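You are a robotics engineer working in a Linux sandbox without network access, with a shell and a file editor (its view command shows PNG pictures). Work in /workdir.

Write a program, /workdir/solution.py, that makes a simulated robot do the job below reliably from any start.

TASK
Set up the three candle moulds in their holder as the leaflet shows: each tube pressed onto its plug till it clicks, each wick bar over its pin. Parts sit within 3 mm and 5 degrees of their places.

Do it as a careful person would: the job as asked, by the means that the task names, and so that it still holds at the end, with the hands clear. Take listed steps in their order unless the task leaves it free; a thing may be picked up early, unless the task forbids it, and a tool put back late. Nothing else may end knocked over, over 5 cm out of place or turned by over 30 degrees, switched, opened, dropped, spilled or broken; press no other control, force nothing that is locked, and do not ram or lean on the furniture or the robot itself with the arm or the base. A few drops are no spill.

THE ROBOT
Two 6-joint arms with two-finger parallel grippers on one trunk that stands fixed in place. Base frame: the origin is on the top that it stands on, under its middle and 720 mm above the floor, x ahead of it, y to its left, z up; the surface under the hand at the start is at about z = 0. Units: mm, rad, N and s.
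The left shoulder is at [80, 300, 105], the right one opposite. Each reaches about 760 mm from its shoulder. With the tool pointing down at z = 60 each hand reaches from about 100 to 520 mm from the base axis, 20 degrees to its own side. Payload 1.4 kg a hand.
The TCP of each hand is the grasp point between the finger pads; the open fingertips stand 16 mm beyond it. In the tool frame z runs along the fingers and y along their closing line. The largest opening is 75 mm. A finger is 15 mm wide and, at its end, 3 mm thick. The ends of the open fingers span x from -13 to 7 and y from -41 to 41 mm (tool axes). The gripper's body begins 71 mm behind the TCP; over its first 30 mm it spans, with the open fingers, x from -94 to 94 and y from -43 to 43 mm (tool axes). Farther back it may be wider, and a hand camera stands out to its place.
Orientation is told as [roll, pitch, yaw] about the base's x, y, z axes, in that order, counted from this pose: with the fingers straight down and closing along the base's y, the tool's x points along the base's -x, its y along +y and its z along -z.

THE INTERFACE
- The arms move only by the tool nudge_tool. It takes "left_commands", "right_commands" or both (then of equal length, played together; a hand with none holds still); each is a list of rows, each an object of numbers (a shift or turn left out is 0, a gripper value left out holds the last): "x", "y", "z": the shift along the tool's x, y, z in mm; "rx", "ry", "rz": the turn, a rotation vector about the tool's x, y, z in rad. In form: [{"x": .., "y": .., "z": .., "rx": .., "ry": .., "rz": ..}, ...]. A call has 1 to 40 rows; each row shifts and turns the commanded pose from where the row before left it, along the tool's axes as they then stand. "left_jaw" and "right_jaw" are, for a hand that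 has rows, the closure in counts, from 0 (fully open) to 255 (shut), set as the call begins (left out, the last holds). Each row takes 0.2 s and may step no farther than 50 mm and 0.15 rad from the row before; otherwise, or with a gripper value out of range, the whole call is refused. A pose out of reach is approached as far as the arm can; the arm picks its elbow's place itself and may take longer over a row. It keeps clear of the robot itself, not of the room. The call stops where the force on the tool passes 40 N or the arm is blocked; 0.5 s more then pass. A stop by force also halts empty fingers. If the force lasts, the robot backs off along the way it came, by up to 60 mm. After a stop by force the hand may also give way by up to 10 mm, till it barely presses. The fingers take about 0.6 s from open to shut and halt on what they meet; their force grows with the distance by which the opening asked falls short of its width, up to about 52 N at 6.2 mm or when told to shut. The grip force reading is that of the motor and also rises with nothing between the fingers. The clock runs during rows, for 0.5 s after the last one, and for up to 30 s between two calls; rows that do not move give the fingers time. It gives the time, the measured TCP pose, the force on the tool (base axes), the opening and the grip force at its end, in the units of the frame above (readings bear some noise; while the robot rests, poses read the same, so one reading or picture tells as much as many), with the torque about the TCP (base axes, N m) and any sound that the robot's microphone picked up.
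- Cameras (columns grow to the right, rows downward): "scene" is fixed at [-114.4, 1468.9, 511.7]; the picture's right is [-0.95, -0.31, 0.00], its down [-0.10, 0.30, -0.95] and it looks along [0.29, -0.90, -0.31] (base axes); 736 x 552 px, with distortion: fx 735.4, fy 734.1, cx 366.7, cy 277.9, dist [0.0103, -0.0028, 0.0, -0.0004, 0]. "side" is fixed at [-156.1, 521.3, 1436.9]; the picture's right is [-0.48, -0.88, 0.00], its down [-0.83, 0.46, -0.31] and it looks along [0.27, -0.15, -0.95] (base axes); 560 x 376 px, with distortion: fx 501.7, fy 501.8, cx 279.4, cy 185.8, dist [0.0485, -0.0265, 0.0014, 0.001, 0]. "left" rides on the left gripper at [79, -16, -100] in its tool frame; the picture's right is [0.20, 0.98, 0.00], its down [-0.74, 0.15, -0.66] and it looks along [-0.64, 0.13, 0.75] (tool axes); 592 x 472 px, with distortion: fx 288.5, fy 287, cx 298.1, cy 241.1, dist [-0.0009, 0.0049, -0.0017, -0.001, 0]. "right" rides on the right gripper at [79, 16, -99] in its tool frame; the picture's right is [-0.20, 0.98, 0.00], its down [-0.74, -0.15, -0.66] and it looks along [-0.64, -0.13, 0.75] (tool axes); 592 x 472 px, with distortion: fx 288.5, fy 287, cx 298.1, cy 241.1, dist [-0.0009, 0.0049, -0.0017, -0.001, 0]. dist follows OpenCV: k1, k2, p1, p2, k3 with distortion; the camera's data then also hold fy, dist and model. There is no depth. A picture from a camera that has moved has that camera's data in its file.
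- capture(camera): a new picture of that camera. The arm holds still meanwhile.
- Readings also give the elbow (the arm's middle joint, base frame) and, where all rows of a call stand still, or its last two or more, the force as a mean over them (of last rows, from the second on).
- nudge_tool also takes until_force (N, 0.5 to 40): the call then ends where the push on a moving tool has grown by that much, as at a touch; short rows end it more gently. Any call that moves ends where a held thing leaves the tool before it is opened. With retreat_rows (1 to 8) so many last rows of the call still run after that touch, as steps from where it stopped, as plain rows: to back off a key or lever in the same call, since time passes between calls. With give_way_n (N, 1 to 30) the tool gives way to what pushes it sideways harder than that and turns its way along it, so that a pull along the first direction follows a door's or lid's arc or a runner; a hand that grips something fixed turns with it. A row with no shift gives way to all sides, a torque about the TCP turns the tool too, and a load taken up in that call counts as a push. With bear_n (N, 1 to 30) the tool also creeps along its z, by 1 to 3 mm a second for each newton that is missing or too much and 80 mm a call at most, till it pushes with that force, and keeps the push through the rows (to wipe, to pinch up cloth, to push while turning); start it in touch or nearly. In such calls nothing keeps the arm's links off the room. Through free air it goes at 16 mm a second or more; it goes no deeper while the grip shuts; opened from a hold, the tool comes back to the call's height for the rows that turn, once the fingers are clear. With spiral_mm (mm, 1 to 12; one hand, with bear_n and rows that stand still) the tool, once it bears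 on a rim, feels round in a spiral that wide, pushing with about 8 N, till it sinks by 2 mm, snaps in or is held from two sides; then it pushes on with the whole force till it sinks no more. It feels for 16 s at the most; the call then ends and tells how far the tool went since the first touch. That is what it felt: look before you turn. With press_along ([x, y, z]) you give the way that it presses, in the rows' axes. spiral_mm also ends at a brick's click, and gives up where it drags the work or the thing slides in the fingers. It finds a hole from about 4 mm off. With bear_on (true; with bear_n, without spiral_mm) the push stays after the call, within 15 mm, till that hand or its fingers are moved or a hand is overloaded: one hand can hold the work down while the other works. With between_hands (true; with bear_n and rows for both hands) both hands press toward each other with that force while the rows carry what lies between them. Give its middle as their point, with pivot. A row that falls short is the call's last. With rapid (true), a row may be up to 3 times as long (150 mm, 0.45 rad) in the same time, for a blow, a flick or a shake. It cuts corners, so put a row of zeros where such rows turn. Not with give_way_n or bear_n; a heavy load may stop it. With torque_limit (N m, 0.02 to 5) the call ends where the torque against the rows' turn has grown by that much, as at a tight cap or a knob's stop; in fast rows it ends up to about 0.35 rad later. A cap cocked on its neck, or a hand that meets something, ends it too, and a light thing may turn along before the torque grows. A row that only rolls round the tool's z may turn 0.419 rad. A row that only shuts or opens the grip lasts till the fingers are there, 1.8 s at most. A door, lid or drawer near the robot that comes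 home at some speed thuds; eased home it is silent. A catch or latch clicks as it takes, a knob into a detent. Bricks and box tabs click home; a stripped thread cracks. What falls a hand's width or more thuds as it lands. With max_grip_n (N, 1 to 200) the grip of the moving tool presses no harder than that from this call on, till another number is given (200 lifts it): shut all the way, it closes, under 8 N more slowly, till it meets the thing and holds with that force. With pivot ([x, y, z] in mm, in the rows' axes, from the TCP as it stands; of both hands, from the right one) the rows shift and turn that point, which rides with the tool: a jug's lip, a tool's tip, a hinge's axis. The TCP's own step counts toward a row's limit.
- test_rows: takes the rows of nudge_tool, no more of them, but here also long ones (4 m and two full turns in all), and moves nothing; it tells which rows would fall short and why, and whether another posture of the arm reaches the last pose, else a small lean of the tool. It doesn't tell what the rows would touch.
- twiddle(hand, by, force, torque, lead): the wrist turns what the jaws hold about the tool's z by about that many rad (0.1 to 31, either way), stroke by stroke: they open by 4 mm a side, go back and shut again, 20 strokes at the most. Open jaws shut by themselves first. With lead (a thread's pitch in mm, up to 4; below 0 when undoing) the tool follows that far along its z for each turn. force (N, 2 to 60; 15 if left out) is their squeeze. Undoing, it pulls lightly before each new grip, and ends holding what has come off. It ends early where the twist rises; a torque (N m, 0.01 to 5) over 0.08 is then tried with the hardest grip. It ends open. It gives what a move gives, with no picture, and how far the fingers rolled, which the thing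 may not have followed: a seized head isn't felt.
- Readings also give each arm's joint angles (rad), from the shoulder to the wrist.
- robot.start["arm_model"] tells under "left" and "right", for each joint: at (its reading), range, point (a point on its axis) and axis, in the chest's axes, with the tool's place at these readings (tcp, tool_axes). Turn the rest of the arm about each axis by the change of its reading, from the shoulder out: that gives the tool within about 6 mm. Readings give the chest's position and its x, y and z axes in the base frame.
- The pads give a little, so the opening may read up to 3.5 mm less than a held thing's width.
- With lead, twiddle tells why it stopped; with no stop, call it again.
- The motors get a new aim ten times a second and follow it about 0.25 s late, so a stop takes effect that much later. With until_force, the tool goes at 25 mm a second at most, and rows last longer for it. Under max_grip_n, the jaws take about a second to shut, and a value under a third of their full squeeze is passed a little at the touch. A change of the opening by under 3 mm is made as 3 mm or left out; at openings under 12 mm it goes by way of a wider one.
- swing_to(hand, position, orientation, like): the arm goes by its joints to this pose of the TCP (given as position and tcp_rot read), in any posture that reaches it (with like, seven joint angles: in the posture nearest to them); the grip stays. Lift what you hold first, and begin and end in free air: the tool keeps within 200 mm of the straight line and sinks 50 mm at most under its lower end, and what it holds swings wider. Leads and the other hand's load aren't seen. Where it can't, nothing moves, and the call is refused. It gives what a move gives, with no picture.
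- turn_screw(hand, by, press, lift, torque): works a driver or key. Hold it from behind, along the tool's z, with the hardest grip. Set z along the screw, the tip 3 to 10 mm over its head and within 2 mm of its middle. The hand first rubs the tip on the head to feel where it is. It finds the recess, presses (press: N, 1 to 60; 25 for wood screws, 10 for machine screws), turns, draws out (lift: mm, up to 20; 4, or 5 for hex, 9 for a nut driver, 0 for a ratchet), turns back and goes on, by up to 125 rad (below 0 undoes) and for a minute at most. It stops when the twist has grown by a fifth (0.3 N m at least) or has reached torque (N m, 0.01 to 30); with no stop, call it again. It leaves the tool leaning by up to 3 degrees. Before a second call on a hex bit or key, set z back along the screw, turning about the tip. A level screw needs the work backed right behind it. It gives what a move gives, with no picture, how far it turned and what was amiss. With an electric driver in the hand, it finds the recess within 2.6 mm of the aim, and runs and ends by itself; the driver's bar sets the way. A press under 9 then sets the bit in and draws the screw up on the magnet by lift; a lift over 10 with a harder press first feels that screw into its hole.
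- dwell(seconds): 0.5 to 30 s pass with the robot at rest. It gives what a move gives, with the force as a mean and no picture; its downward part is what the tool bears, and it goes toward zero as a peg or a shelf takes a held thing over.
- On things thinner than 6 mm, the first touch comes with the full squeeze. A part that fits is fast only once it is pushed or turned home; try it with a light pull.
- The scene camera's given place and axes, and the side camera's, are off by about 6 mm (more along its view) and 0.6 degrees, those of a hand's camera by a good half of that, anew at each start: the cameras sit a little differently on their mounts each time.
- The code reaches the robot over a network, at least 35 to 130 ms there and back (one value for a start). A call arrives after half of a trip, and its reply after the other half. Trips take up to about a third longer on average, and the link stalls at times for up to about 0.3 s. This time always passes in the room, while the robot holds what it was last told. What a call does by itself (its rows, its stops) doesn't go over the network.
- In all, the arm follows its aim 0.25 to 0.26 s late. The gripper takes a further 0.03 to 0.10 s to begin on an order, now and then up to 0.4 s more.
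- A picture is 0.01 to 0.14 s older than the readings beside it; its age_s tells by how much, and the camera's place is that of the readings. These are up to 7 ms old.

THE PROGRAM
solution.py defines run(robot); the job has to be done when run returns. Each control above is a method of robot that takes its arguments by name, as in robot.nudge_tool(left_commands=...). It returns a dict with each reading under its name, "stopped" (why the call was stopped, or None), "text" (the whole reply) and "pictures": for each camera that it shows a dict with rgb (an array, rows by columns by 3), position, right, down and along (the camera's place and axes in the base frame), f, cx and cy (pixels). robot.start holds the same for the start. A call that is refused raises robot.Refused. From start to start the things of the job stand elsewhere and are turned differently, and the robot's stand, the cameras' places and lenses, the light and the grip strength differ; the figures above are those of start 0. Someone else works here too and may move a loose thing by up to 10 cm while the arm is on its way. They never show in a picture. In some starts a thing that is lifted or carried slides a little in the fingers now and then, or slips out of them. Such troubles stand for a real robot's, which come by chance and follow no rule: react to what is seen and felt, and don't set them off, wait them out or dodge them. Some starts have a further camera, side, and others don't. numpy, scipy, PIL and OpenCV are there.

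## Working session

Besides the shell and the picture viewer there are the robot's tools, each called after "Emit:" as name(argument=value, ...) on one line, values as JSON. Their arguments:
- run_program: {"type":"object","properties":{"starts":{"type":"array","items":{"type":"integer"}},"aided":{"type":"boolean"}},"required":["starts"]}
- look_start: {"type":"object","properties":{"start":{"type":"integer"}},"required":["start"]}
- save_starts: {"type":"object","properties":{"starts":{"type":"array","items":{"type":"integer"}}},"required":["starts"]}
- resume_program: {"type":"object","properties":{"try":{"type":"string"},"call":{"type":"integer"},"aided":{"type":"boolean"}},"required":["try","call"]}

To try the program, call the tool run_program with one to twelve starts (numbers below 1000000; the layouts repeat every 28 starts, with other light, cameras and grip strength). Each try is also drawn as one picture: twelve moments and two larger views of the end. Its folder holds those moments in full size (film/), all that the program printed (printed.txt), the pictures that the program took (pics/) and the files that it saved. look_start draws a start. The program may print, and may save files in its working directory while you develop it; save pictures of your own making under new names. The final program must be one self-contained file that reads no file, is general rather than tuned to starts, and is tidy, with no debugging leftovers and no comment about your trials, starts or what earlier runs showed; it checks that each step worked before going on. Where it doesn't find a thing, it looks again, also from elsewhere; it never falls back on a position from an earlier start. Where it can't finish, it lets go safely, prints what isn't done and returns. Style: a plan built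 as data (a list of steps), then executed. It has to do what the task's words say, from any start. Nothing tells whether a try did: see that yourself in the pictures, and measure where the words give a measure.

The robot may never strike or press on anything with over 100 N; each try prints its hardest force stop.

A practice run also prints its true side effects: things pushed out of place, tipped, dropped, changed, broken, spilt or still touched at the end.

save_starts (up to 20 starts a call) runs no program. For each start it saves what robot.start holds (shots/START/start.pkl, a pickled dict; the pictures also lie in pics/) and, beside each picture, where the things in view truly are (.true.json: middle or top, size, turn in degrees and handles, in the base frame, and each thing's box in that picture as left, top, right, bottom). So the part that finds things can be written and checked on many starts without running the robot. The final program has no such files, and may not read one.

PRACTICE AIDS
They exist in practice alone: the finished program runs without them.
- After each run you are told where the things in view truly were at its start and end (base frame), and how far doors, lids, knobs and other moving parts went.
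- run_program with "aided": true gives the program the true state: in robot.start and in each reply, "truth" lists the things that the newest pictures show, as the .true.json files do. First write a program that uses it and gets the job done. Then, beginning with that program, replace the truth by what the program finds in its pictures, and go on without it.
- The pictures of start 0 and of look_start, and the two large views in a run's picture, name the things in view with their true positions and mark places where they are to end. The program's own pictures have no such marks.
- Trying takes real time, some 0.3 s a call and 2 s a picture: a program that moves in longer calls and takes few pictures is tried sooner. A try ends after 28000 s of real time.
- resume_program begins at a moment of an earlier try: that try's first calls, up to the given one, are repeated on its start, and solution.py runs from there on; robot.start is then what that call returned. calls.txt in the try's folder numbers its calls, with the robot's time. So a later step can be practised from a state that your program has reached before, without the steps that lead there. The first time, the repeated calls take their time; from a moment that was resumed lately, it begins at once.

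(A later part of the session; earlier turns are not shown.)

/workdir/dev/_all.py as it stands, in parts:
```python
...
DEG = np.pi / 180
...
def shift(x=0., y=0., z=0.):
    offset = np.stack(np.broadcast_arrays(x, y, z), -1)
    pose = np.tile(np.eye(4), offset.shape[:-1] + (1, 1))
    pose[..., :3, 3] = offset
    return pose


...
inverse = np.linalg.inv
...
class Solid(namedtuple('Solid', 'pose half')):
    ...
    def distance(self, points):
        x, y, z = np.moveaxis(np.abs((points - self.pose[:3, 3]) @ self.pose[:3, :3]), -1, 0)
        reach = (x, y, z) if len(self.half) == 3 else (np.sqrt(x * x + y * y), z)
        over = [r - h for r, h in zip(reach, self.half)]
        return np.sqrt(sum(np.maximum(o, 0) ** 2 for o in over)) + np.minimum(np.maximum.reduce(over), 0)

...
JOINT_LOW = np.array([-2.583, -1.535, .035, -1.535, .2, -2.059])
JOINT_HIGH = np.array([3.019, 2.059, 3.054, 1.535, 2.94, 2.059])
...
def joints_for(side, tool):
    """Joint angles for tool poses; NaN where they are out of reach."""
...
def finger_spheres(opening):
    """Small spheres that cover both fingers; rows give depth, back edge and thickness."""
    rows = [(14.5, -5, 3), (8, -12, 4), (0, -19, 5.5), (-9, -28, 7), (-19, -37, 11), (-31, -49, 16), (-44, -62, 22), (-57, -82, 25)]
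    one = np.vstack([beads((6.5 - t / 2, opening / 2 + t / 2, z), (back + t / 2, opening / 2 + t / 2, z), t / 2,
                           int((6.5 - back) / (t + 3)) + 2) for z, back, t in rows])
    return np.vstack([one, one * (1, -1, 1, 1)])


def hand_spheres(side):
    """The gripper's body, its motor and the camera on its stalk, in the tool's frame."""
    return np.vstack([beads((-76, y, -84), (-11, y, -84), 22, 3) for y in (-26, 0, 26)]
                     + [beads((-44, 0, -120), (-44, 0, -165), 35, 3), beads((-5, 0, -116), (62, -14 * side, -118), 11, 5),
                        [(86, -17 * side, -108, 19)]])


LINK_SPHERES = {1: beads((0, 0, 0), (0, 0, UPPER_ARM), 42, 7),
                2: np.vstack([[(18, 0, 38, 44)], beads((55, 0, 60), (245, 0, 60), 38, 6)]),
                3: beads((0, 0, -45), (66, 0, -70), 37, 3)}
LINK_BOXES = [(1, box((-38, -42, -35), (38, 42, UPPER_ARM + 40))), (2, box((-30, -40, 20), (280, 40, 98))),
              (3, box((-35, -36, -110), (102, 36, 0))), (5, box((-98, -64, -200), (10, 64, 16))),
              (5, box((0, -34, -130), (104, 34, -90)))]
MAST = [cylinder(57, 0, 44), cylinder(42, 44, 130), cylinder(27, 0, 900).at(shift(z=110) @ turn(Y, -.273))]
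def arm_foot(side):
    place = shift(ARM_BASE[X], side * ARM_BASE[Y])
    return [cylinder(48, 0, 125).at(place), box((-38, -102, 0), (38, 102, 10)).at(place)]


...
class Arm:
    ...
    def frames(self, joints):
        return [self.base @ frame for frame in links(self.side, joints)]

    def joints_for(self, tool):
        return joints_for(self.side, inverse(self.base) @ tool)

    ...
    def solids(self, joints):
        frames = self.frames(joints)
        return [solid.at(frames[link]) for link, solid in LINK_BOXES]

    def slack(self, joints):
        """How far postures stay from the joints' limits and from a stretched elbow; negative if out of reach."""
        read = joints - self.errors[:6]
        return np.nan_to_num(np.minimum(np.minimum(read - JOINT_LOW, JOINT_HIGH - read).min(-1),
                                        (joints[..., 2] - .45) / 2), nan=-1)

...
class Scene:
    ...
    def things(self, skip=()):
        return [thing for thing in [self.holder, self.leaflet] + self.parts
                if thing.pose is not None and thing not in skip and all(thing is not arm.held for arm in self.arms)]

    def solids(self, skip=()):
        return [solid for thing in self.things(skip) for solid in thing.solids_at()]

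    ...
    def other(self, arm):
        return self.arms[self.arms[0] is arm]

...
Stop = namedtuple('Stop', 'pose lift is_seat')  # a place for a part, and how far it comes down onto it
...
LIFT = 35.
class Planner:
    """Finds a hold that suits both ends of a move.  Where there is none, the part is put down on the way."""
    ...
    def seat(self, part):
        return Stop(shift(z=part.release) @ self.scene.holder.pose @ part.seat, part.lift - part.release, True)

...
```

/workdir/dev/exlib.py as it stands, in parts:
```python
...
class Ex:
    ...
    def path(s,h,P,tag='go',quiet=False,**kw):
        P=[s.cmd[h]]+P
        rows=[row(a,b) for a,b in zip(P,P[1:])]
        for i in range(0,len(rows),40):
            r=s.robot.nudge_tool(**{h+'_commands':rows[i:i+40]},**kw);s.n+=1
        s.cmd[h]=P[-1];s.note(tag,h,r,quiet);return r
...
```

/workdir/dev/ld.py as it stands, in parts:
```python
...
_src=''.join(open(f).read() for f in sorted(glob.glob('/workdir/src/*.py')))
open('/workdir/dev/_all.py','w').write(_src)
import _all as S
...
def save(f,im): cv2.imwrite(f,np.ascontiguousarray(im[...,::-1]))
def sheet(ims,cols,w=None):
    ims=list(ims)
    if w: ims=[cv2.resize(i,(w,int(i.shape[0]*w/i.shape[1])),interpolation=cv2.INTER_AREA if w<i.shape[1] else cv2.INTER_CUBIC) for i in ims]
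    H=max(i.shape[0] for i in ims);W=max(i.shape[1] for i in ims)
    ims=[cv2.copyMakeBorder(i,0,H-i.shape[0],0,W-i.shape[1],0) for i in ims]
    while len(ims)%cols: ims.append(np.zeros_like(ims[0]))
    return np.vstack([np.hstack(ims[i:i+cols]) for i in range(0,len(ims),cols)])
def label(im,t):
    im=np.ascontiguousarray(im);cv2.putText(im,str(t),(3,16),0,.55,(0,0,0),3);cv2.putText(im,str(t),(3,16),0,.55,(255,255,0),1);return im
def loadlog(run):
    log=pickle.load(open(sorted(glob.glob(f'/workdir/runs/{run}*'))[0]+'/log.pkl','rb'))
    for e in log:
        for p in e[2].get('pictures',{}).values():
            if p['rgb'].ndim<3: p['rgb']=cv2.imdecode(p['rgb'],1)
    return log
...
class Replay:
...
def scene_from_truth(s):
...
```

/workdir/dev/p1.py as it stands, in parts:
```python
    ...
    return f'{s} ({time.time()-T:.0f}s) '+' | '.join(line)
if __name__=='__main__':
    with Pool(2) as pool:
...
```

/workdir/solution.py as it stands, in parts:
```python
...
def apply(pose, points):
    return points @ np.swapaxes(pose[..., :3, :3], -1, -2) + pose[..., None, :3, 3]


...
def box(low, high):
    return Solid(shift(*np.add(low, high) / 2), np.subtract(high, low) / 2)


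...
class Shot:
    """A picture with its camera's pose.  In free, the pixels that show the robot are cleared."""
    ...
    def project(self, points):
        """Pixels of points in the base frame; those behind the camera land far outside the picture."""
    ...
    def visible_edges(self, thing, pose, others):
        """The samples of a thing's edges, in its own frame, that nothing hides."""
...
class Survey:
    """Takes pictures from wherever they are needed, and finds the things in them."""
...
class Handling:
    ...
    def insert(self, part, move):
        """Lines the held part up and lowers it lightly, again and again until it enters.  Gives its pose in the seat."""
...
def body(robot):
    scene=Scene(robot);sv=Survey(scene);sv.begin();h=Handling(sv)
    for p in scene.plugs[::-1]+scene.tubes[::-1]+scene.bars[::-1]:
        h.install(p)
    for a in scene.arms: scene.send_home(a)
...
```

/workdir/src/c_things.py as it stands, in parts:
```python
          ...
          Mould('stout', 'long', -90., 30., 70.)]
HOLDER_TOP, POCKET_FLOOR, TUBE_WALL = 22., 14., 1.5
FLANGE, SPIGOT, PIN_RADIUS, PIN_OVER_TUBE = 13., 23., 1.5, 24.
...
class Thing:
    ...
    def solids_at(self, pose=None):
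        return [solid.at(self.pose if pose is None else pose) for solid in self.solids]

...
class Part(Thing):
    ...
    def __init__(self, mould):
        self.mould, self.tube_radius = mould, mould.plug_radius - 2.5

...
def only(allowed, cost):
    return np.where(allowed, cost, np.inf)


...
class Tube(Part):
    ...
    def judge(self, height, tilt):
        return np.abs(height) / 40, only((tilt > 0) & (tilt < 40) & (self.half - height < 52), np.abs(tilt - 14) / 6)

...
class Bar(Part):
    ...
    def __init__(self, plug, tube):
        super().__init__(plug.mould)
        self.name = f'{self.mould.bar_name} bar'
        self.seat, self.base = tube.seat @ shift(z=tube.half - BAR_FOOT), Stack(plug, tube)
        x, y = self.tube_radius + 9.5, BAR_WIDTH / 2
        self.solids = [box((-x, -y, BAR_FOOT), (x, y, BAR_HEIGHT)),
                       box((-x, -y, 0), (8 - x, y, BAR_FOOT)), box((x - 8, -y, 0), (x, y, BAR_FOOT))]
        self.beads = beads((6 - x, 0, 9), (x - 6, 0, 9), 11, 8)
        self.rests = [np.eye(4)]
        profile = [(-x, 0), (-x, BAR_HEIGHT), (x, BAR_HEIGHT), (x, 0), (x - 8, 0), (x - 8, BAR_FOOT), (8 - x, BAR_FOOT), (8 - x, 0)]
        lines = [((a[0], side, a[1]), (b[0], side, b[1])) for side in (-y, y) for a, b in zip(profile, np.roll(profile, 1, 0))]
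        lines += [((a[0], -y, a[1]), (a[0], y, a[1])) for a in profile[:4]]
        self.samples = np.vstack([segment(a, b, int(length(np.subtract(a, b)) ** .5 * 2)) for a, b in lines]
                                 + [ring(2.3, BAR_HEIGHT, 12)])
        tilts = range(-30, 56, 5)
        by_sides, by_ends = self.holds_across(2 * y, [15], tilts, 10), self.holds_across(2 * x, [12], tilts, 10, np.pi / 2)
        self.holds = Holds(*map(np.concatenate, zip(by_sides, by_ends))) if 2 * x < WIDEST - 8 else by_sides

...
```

View /workdir/pics/a.png

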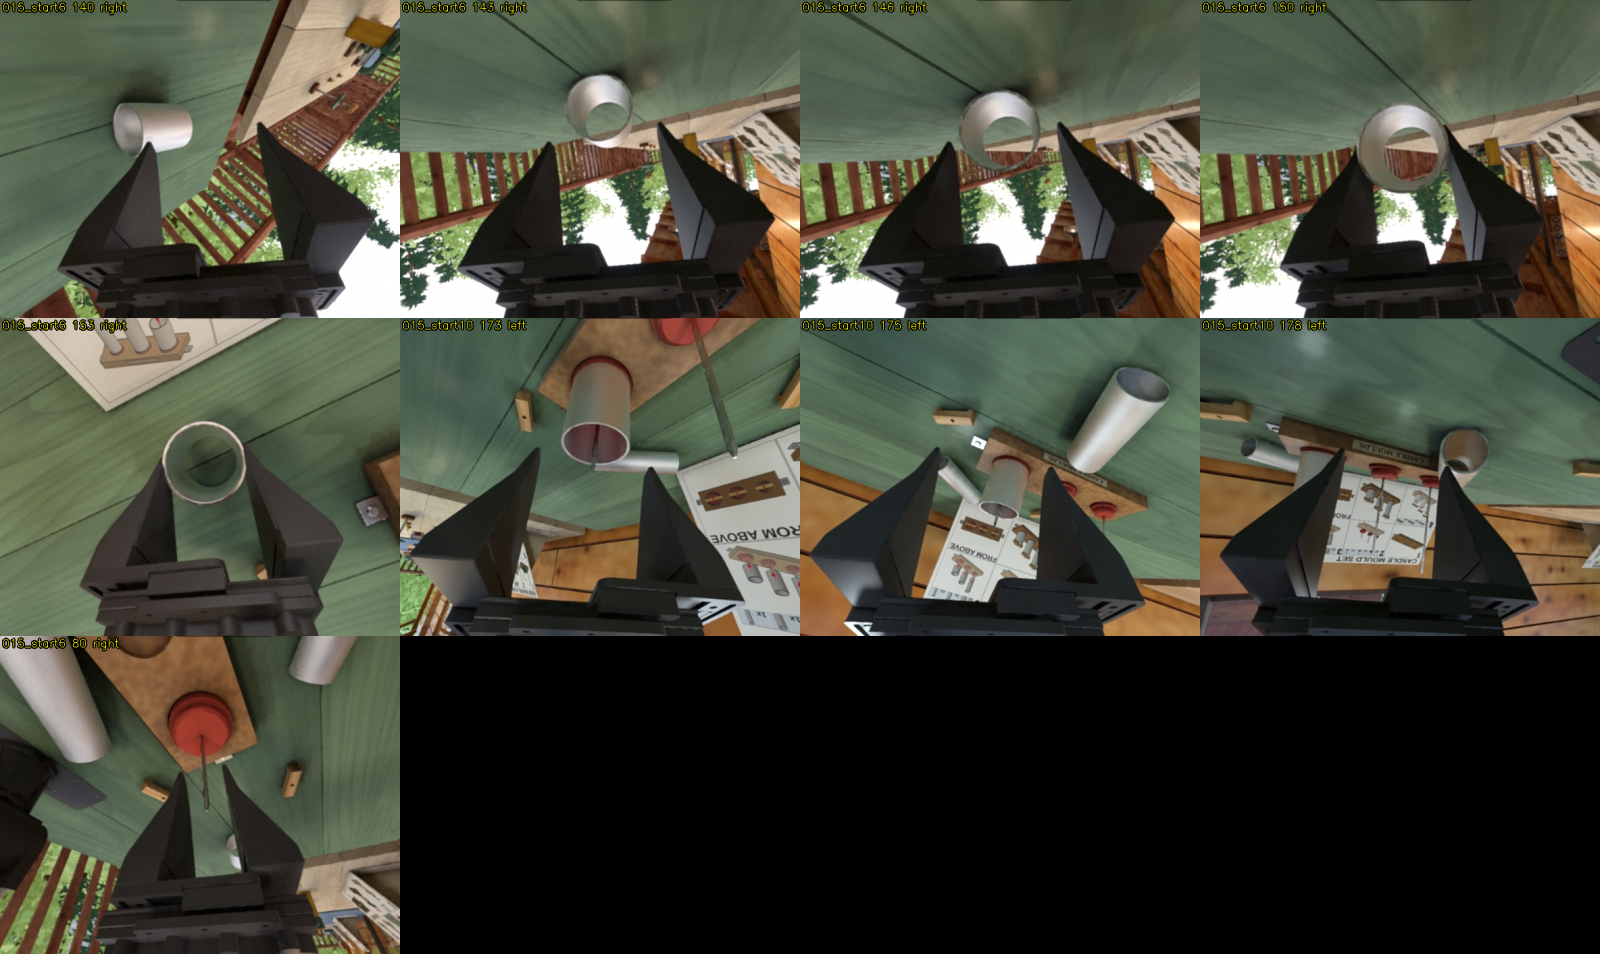

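```bash
cd /workdir && cat > dev/rp.py <<'E'
"""Replays a run through the very solution.py that made it, and keeps every fit."""
import sys,glob,pickle,types,io,contextlib,numpy as np,cv2
sys.path.insert(0,'/workdir/dev')
from ld import Replay,End,save,sheet,label
def replay(run,stop=10**9):
    d=sorted(glob.glob(f'/workdir/runs/{run}*'))[0];m=types.ModuleType('old');exec(open(d+'/solution.py').read(),m.__dict__)
    r=Replay(run,stop);fits=[];box={}
    class R(m.Recorder): pass
    rec=R(r);fit0=m.Shot.fit;init0=m.Survey.__init__
    def fit(self,thing,pose,*a,**k):
        f=fit0(self,thing,pose,*a,**k);fits.append((r.i,self,thing,pose,a,k,f));return f
    def init(self,scene): init0(self,scene);box['sv']=self
    m.Shot.fit=fit;m.Survey.__init__=init
    with contextlib.redirect_stdout(io.StringIO()):
        try: m.body(rec)
        except End: pass
        except Exception as e: box['error']=e
    m.Shot.fit=fit0
    return m,box['sv'],fits
def draw(m,shot,items,k=2,crop=None):
    im=cv2.resize(shot.rgb,None,fx=k,fy=k,interpolation=cv2.INTER_CUBIC)
    for thing,pose,others in items:
        sm=shot.visible_edges(thing,pose,others)
        for u in shot.project(m.apply(pose,sm[:,0])): cv2.circle(im,tuple(np.round((u+.5)*k-.5).astype(int).tolist()),1,(0,255,255),-1)
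    return im if crop is None else im[crop[1]*k:crop[3]*k,crop[0]*k:crop[2]*k]
E
cat > dev/t.py <<'E'
from rp import *
m,sv,fits=replay('015_start0')
print(fits[-1][0])
ims=[]
for call in sorted({f[0] for f in fits if 'bar' in f[2].name and f[0]>300}):
    fs=[f for f in fits if f[0]==call]
    if len(fs)==2 and any('tube' in f[2].name for f in fs):
        ims.append(label(draw(m,fs[0][1],[(f[2],f[6].pose,f[4][1]) for f in fs],2,(160,30,430,330)),call))
save('pics/a.png',sheet(ims[::2]+ims[1::2],3))
E
python3 dev/t.py
```

```text
398
```

View /workdir/pics/a.png

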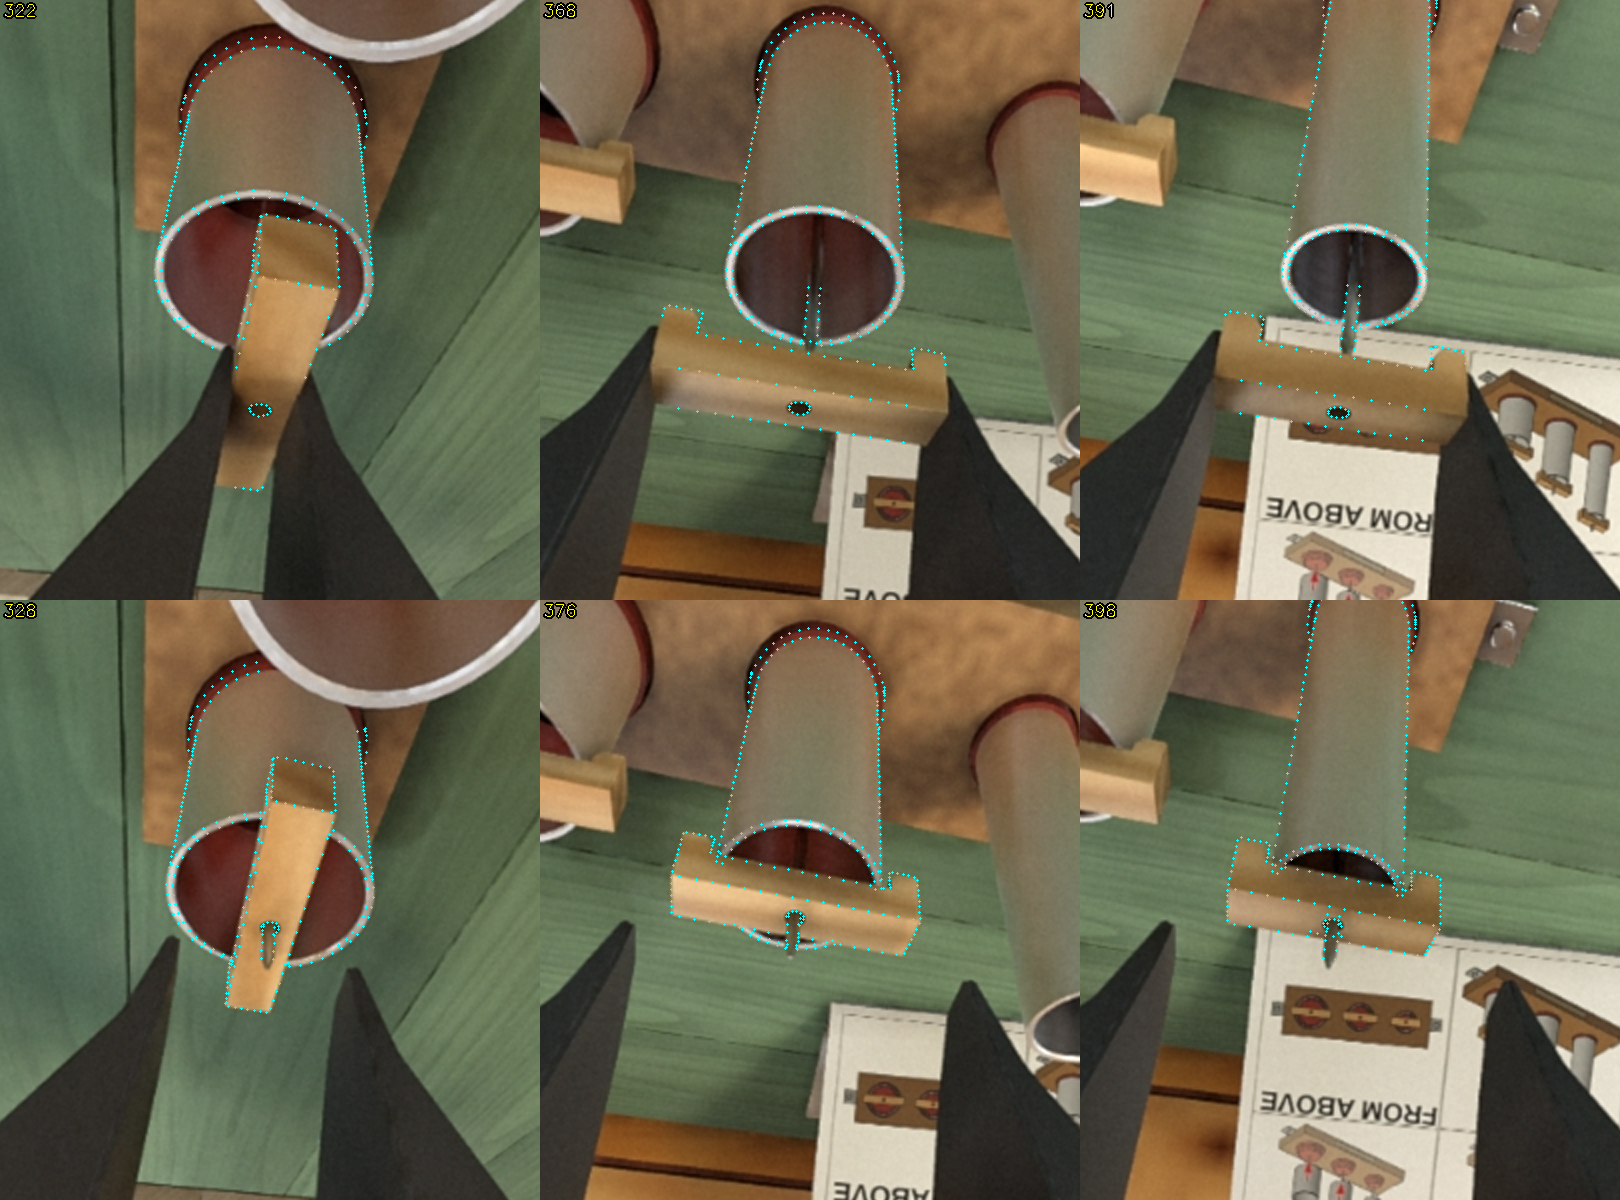

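```bash
cd /workdir && python3 - <<'E'
p='src/c_things.py';s=open(p).read()
s=s.replace("22., 14., 1.5","22., 14., 1.2").replace("mould.plug_radius - 2.5","mould.plug_radius - 2.3").replace("self.tube_radius + 9.5","self.tube_radius + 9.3")
s=s.replace("only((tilt > 0) & (tilt < 40) & (self.half - height < 52), np.abs(tilt - 14) / 6)","only((tilt > 0) & (tilt < 65), np.abs(tilt - 14) / 6 + np.maximum(0, tilt - 40))")
s=s.replace("tilts = range(-30, 56, 5)","tilts = range(-50, 66, 5)")
open(p,'w').write(s)
E
cat > dev/why.py <<'E'
from ld import *
import collections
def why(scene,part,stop):
    for arm in scene.arms:
        out=[]
        for k,t in enumerate(part.turns):
            for h,w,sc in zip(part.holds.poses,part.holds.widths,part.holds.seat_costs):
                tool=stop.pose@t@h
                if tool[2,2]>=0 or abs(tool[2,1])>.3 or (stop.is_seat and sc==np.inf): continue
                ways=arm.joints_for(np.stack([tool,tool@shift(z=-part.back_off),shift(z=stop.lift)@tool]))
                sl=arm.slack(ways).min()
                if sl<3*DEG:
                    if np.isnan(ways).any(): r='far'
                    else: r='j%d'%(1+np.argmin(np.minimum(ways-JOINT_LOW,JOINT_HIGH-ways).min(0)))
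                    out.append((r,sl/DEG));continue
                fr=arm.frames(ways);o=scene.other(arm);best=(99,)
                obst=[(t_.name,s,6) for t_ in scene.things([part]) for s in t_.solids_at()]+[('mast',s,20) for s in MAST]+[('ofoot',s,20) for s in arm_foot(o.side)]+[('oarm',s,40) for s in o.solids(o.home)]+[('foot',s,8) for s in arm_foot(arm.side)]+[('wall',s,0) for s in scene.walls]+[('floor',box((-3e3,-3e3,-1e3),(3e3,3e3,0)),6)]
                for gn,f,sp in (('upper',fr[1],LINK_SPHERES[1]),('fore',fr[2],LINK_SPHERES[2]),('wrist',fr[3],LINK_SPHERES[3]),('hand',fr[5],hand_spheres(arm.side)),('fing',fr[5],finger_spheres(min(75,w+12)))):
                    for n,s,al in obst:
                        if gn=='upper' and n in('foot','floor'): continue
                        d=(s.distance(apply(f,sp[:,:3]))-sp[:,3]).min()-(0 if gn=='fing' and al==6 else al)
                        best=min(best,(d,gn+'-'+n))
                    if gn in('hand','fing'): best=min(best,((LINK_BOXES[0][1].distance(apply(inverse(fr[1])@f,sp[:,:3]))-sp[:,3]).min()-14,gn+'-self'))
                out.append((best[1]+f' w{w:.0f}',best[0]))
        d=collections.defaultdict(list)
        for r,v in out: d[r].append(v)
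        print('   ',arm.name,{r:(len(v),round(float(max(v)))) for r,v in d.items()})
if __name__=='__main__':
  for spec in sys.argv[1:]:
    s,name,kind=spec.split(':');scene=scene_from_truth(int(s));pl=Planner(scene)
    order=scene.plugs[::-1]+scene.tubes[::-1]+scene.bars[::-1];part=[p for p in order if p.name==name.replace('_',' ')][0]
    if kind!='now':
        for p in order[:order.index(part)]: p.pose=scene.holder.pose@p.seat
    print(spec,part.pose[:2,3],'holder',scene.holder.pose[:2,3]);why(scene,part,pl.seat(part) if kind=='seat' else Stop(part.pose,LIFT,False))
E
python3 dev/why.py 1:long_bar:now 1:long_bar:then 3:slim_tube:seat 18:slim_tube:seat 4:slim_tube:now 4:slim_tube:then 7:short_bar:now 11:middle_bar:now 12:long_bar:now 24:long_bar:now 36:long_bar:now
```

```text
1:long_bar:now [565. 199.] holder [380. 116.]
    left {'far': (25, -57), 'j4': (1, 3), 'fing-floor w14': (4, 8), 'hand-holder w14': (4, 3), 'hand-floor w14': (2, -25), 'j6': (12, -55)}
    right {'far': (48, -57)}
1:long_bar:then [565. 199.] holder [380. 116.]
    left {'far': (25, -57), 'j4': (1, 3), 'hand-slim tube w14': (6, -15), 'hand-holder w14': (2, -22), 'hand-floor w14': (2, -25), 'j6': (12, -55)}
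    right {'far': (48, -57)}
3:slim_tube:seat [ 118. -138.] holder [401.96 -24.87]
    left {'far': (914, -57), 'j3': (3, 1), 'hand-stout tube w35': (9, 0), 'hand-middle plug w35': (12, 16), 'j4': (3, 1), 'fing-slim plug w35': (2, 22), 'fing-middle tube w35': (13, 22), 'fing-middle plug w35': (4, 22)}
    right {'far': (889, -57), 'hand-stout tube w35': (15, 7), 'j4': (7, 3), 'hand-middle plug w35': (17, 16), 'hand-middle tube w35': (1, 14), 'fing-slim plug w35': (8, 22), 'fing-middle plug w35': (4, 22), 'fing-middle tube w35': (15, 22), 'hand-slim plug w35': (4, 11)}
18:slim_tube:seat [ 207. -205.] holder [348.  20.]
    left {'far': (853, -57), 'hand-middle tube w35': (4, 16), 'hand-stout tube w35': (19, 7), 'j4': (9, 3), 'hand-middle plug w35': (22, 16), 'fing-slim plug w35': (19, 22), 'hand-slim plug w35': (15, 20), 'fing-middle tube w35': (15, 22), 'fing-middle plug w35': (4, 22)}
    right {'far': (878, -57), 'hand-stout tube w35': (16, 7), 'j4': (7, 3), 'hand-middle plug w35': (16, 16), 'hand-middle tube w35': (1, 14), 'fing-slim plug w35': (11, 22), 'fing-middle plug w35': (4, 22), 'hand-slim plug w35': (9, 17), 'fing-middle tube w35': (15, 22), 'hand-leaflet w35': (3, 18)}
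4:slim_tube:now [399. 119.] holder [376. 180.]
    left {'j4': (150, 3), 'hand-middle tube w35': (95, -9), 'fing-holder w35': (138, -9), 'hand-floor w35': (8, -30), 'hand-holder w35': (1, -21), 'j6': (92, 3), 'fing-middle tube w35': (2, -29), 'far': (190, -57), 'wrist-slim plug w35': (14, -15)}
    right {'j6': (166, -42), 'far': (376, -57), 'fing-holder w35': (43, -9), 'hand-middle tube w35': (46, -13), 'hand-floor w35': (41, -30), 'j4': (18, 0)}
4:slim_tube:then [399. 119.] holder [376. 180.]
    left {'j4': (150, 3), 'hand-floor w35': (36, -20), 'fing-holder w35': (35, -8), 'fing-stout tube w35': (53, -9), 'hand-stout tube w35': (69, -15), 'j6': (92, 3), 'hand-middle tube w35': (53, -10), 'far': (190, -57), 'hand-slim plug w35': (12, -15)}
    right {'j6': (166, -42), 'far': (376, -57), 'fing-holder w35': (25, -9), 'hand-floor w35': (48, -11), 'j4': (18, 0), 'fing-stout tube w35': (20, -17), 'hand-stout tube w35': (30, -15), 'hand-middle tube w35': (7, -15)}
7:short_bar:now [68. 92.] holder [268. 156.]
    left {'j4': (5, 3), 'hand-mast w14': (12, -9), 'hand-self w14': (3, 0), 'hand-slim tube w14': (10, -10), 'hand-stout tube w54': (2, -8), 'fing-mast w54': (22, -7), 'wrist-mast w54': (4, -13), 'hand-floor w54': (3, -14), 'j6': (34, 3), 'fing-slim tube w14': (1, -6)}
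    right {'j6': (28, 3), 'far': (21, -57), 'hand-holder w54': (1, -29), 'hand-stout tube w54': (5, -8), 'fing-mast w54': (10, -7), 'j4': (6, 2), 'wrist-oarm w14': (1, -32), 'hand-mast w14': (11, -36), 'wrist-mast w14': (3, -64), 'wrist-oarm w54': (8, -9), 'hand-floor w54': (2, -28)}
11:middle_bar:now [292. 164.] holder [360. 116.]
    left {'j4': (8, 1), 'fing-holder w14': (5, 8), 'fing-floor w14': (6, 9), 'upper-wall w14': (7, -1), 'hand-floor w14': (1, -38), 'fing-holder w64': (25, -3), 'hand-floor w64': (3, -16), 'j6': (39, 3), 'hand-middle tube w64': (2, -11)}
    right {'j6': (22, -4), 'far': (54, -57), 'fing-holder w64': (5, -4), 'hand-middle tube w64': (3, -10), 'hand-floor w64': (2, -28), 'fing-floor w14': (4, 8), 'hand-holder w14': (4, 3), 'hand-floor w14': (2, -25)}
12:long_bar:now [442.  27.] holder [368. 112.]
    left {'j6': (14, -40), 'far': (21, -57), 'fing-floor w14': (7, 9), 'hand-holder w14': (4, 3), 'hand-floor w14': (2, -25)}
    right {'far': (43, -57), 'j4': (5, -5)}
24:long_bar:now [493.  94.] holder [400. 152.]
    left {'j6': (13, -52), 'far': (23, -57), 'fing-floor w14': (6, 8), 'hand-holder w14': (4, 3), 'hand-floor w14': (2, -25)}
    right {'far': (48, -57)}
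36:long_bar:now [  31. -152.] holder [288. -36.]
    left {'far': (20, -57), 'j4': (1, -5), 'wrist-oarm w14': (3, -58), 'hand-mast w14': (10, -42), 'j6': (14, -57)}
    right {'j1': (7, 2), 'j6': (20, -4), 'j4': (2, 1), 'hand-mast w14': (5, -36), 'wrist-mast w14': (4, -17), 'hand-self w14': (10, -20)}
```

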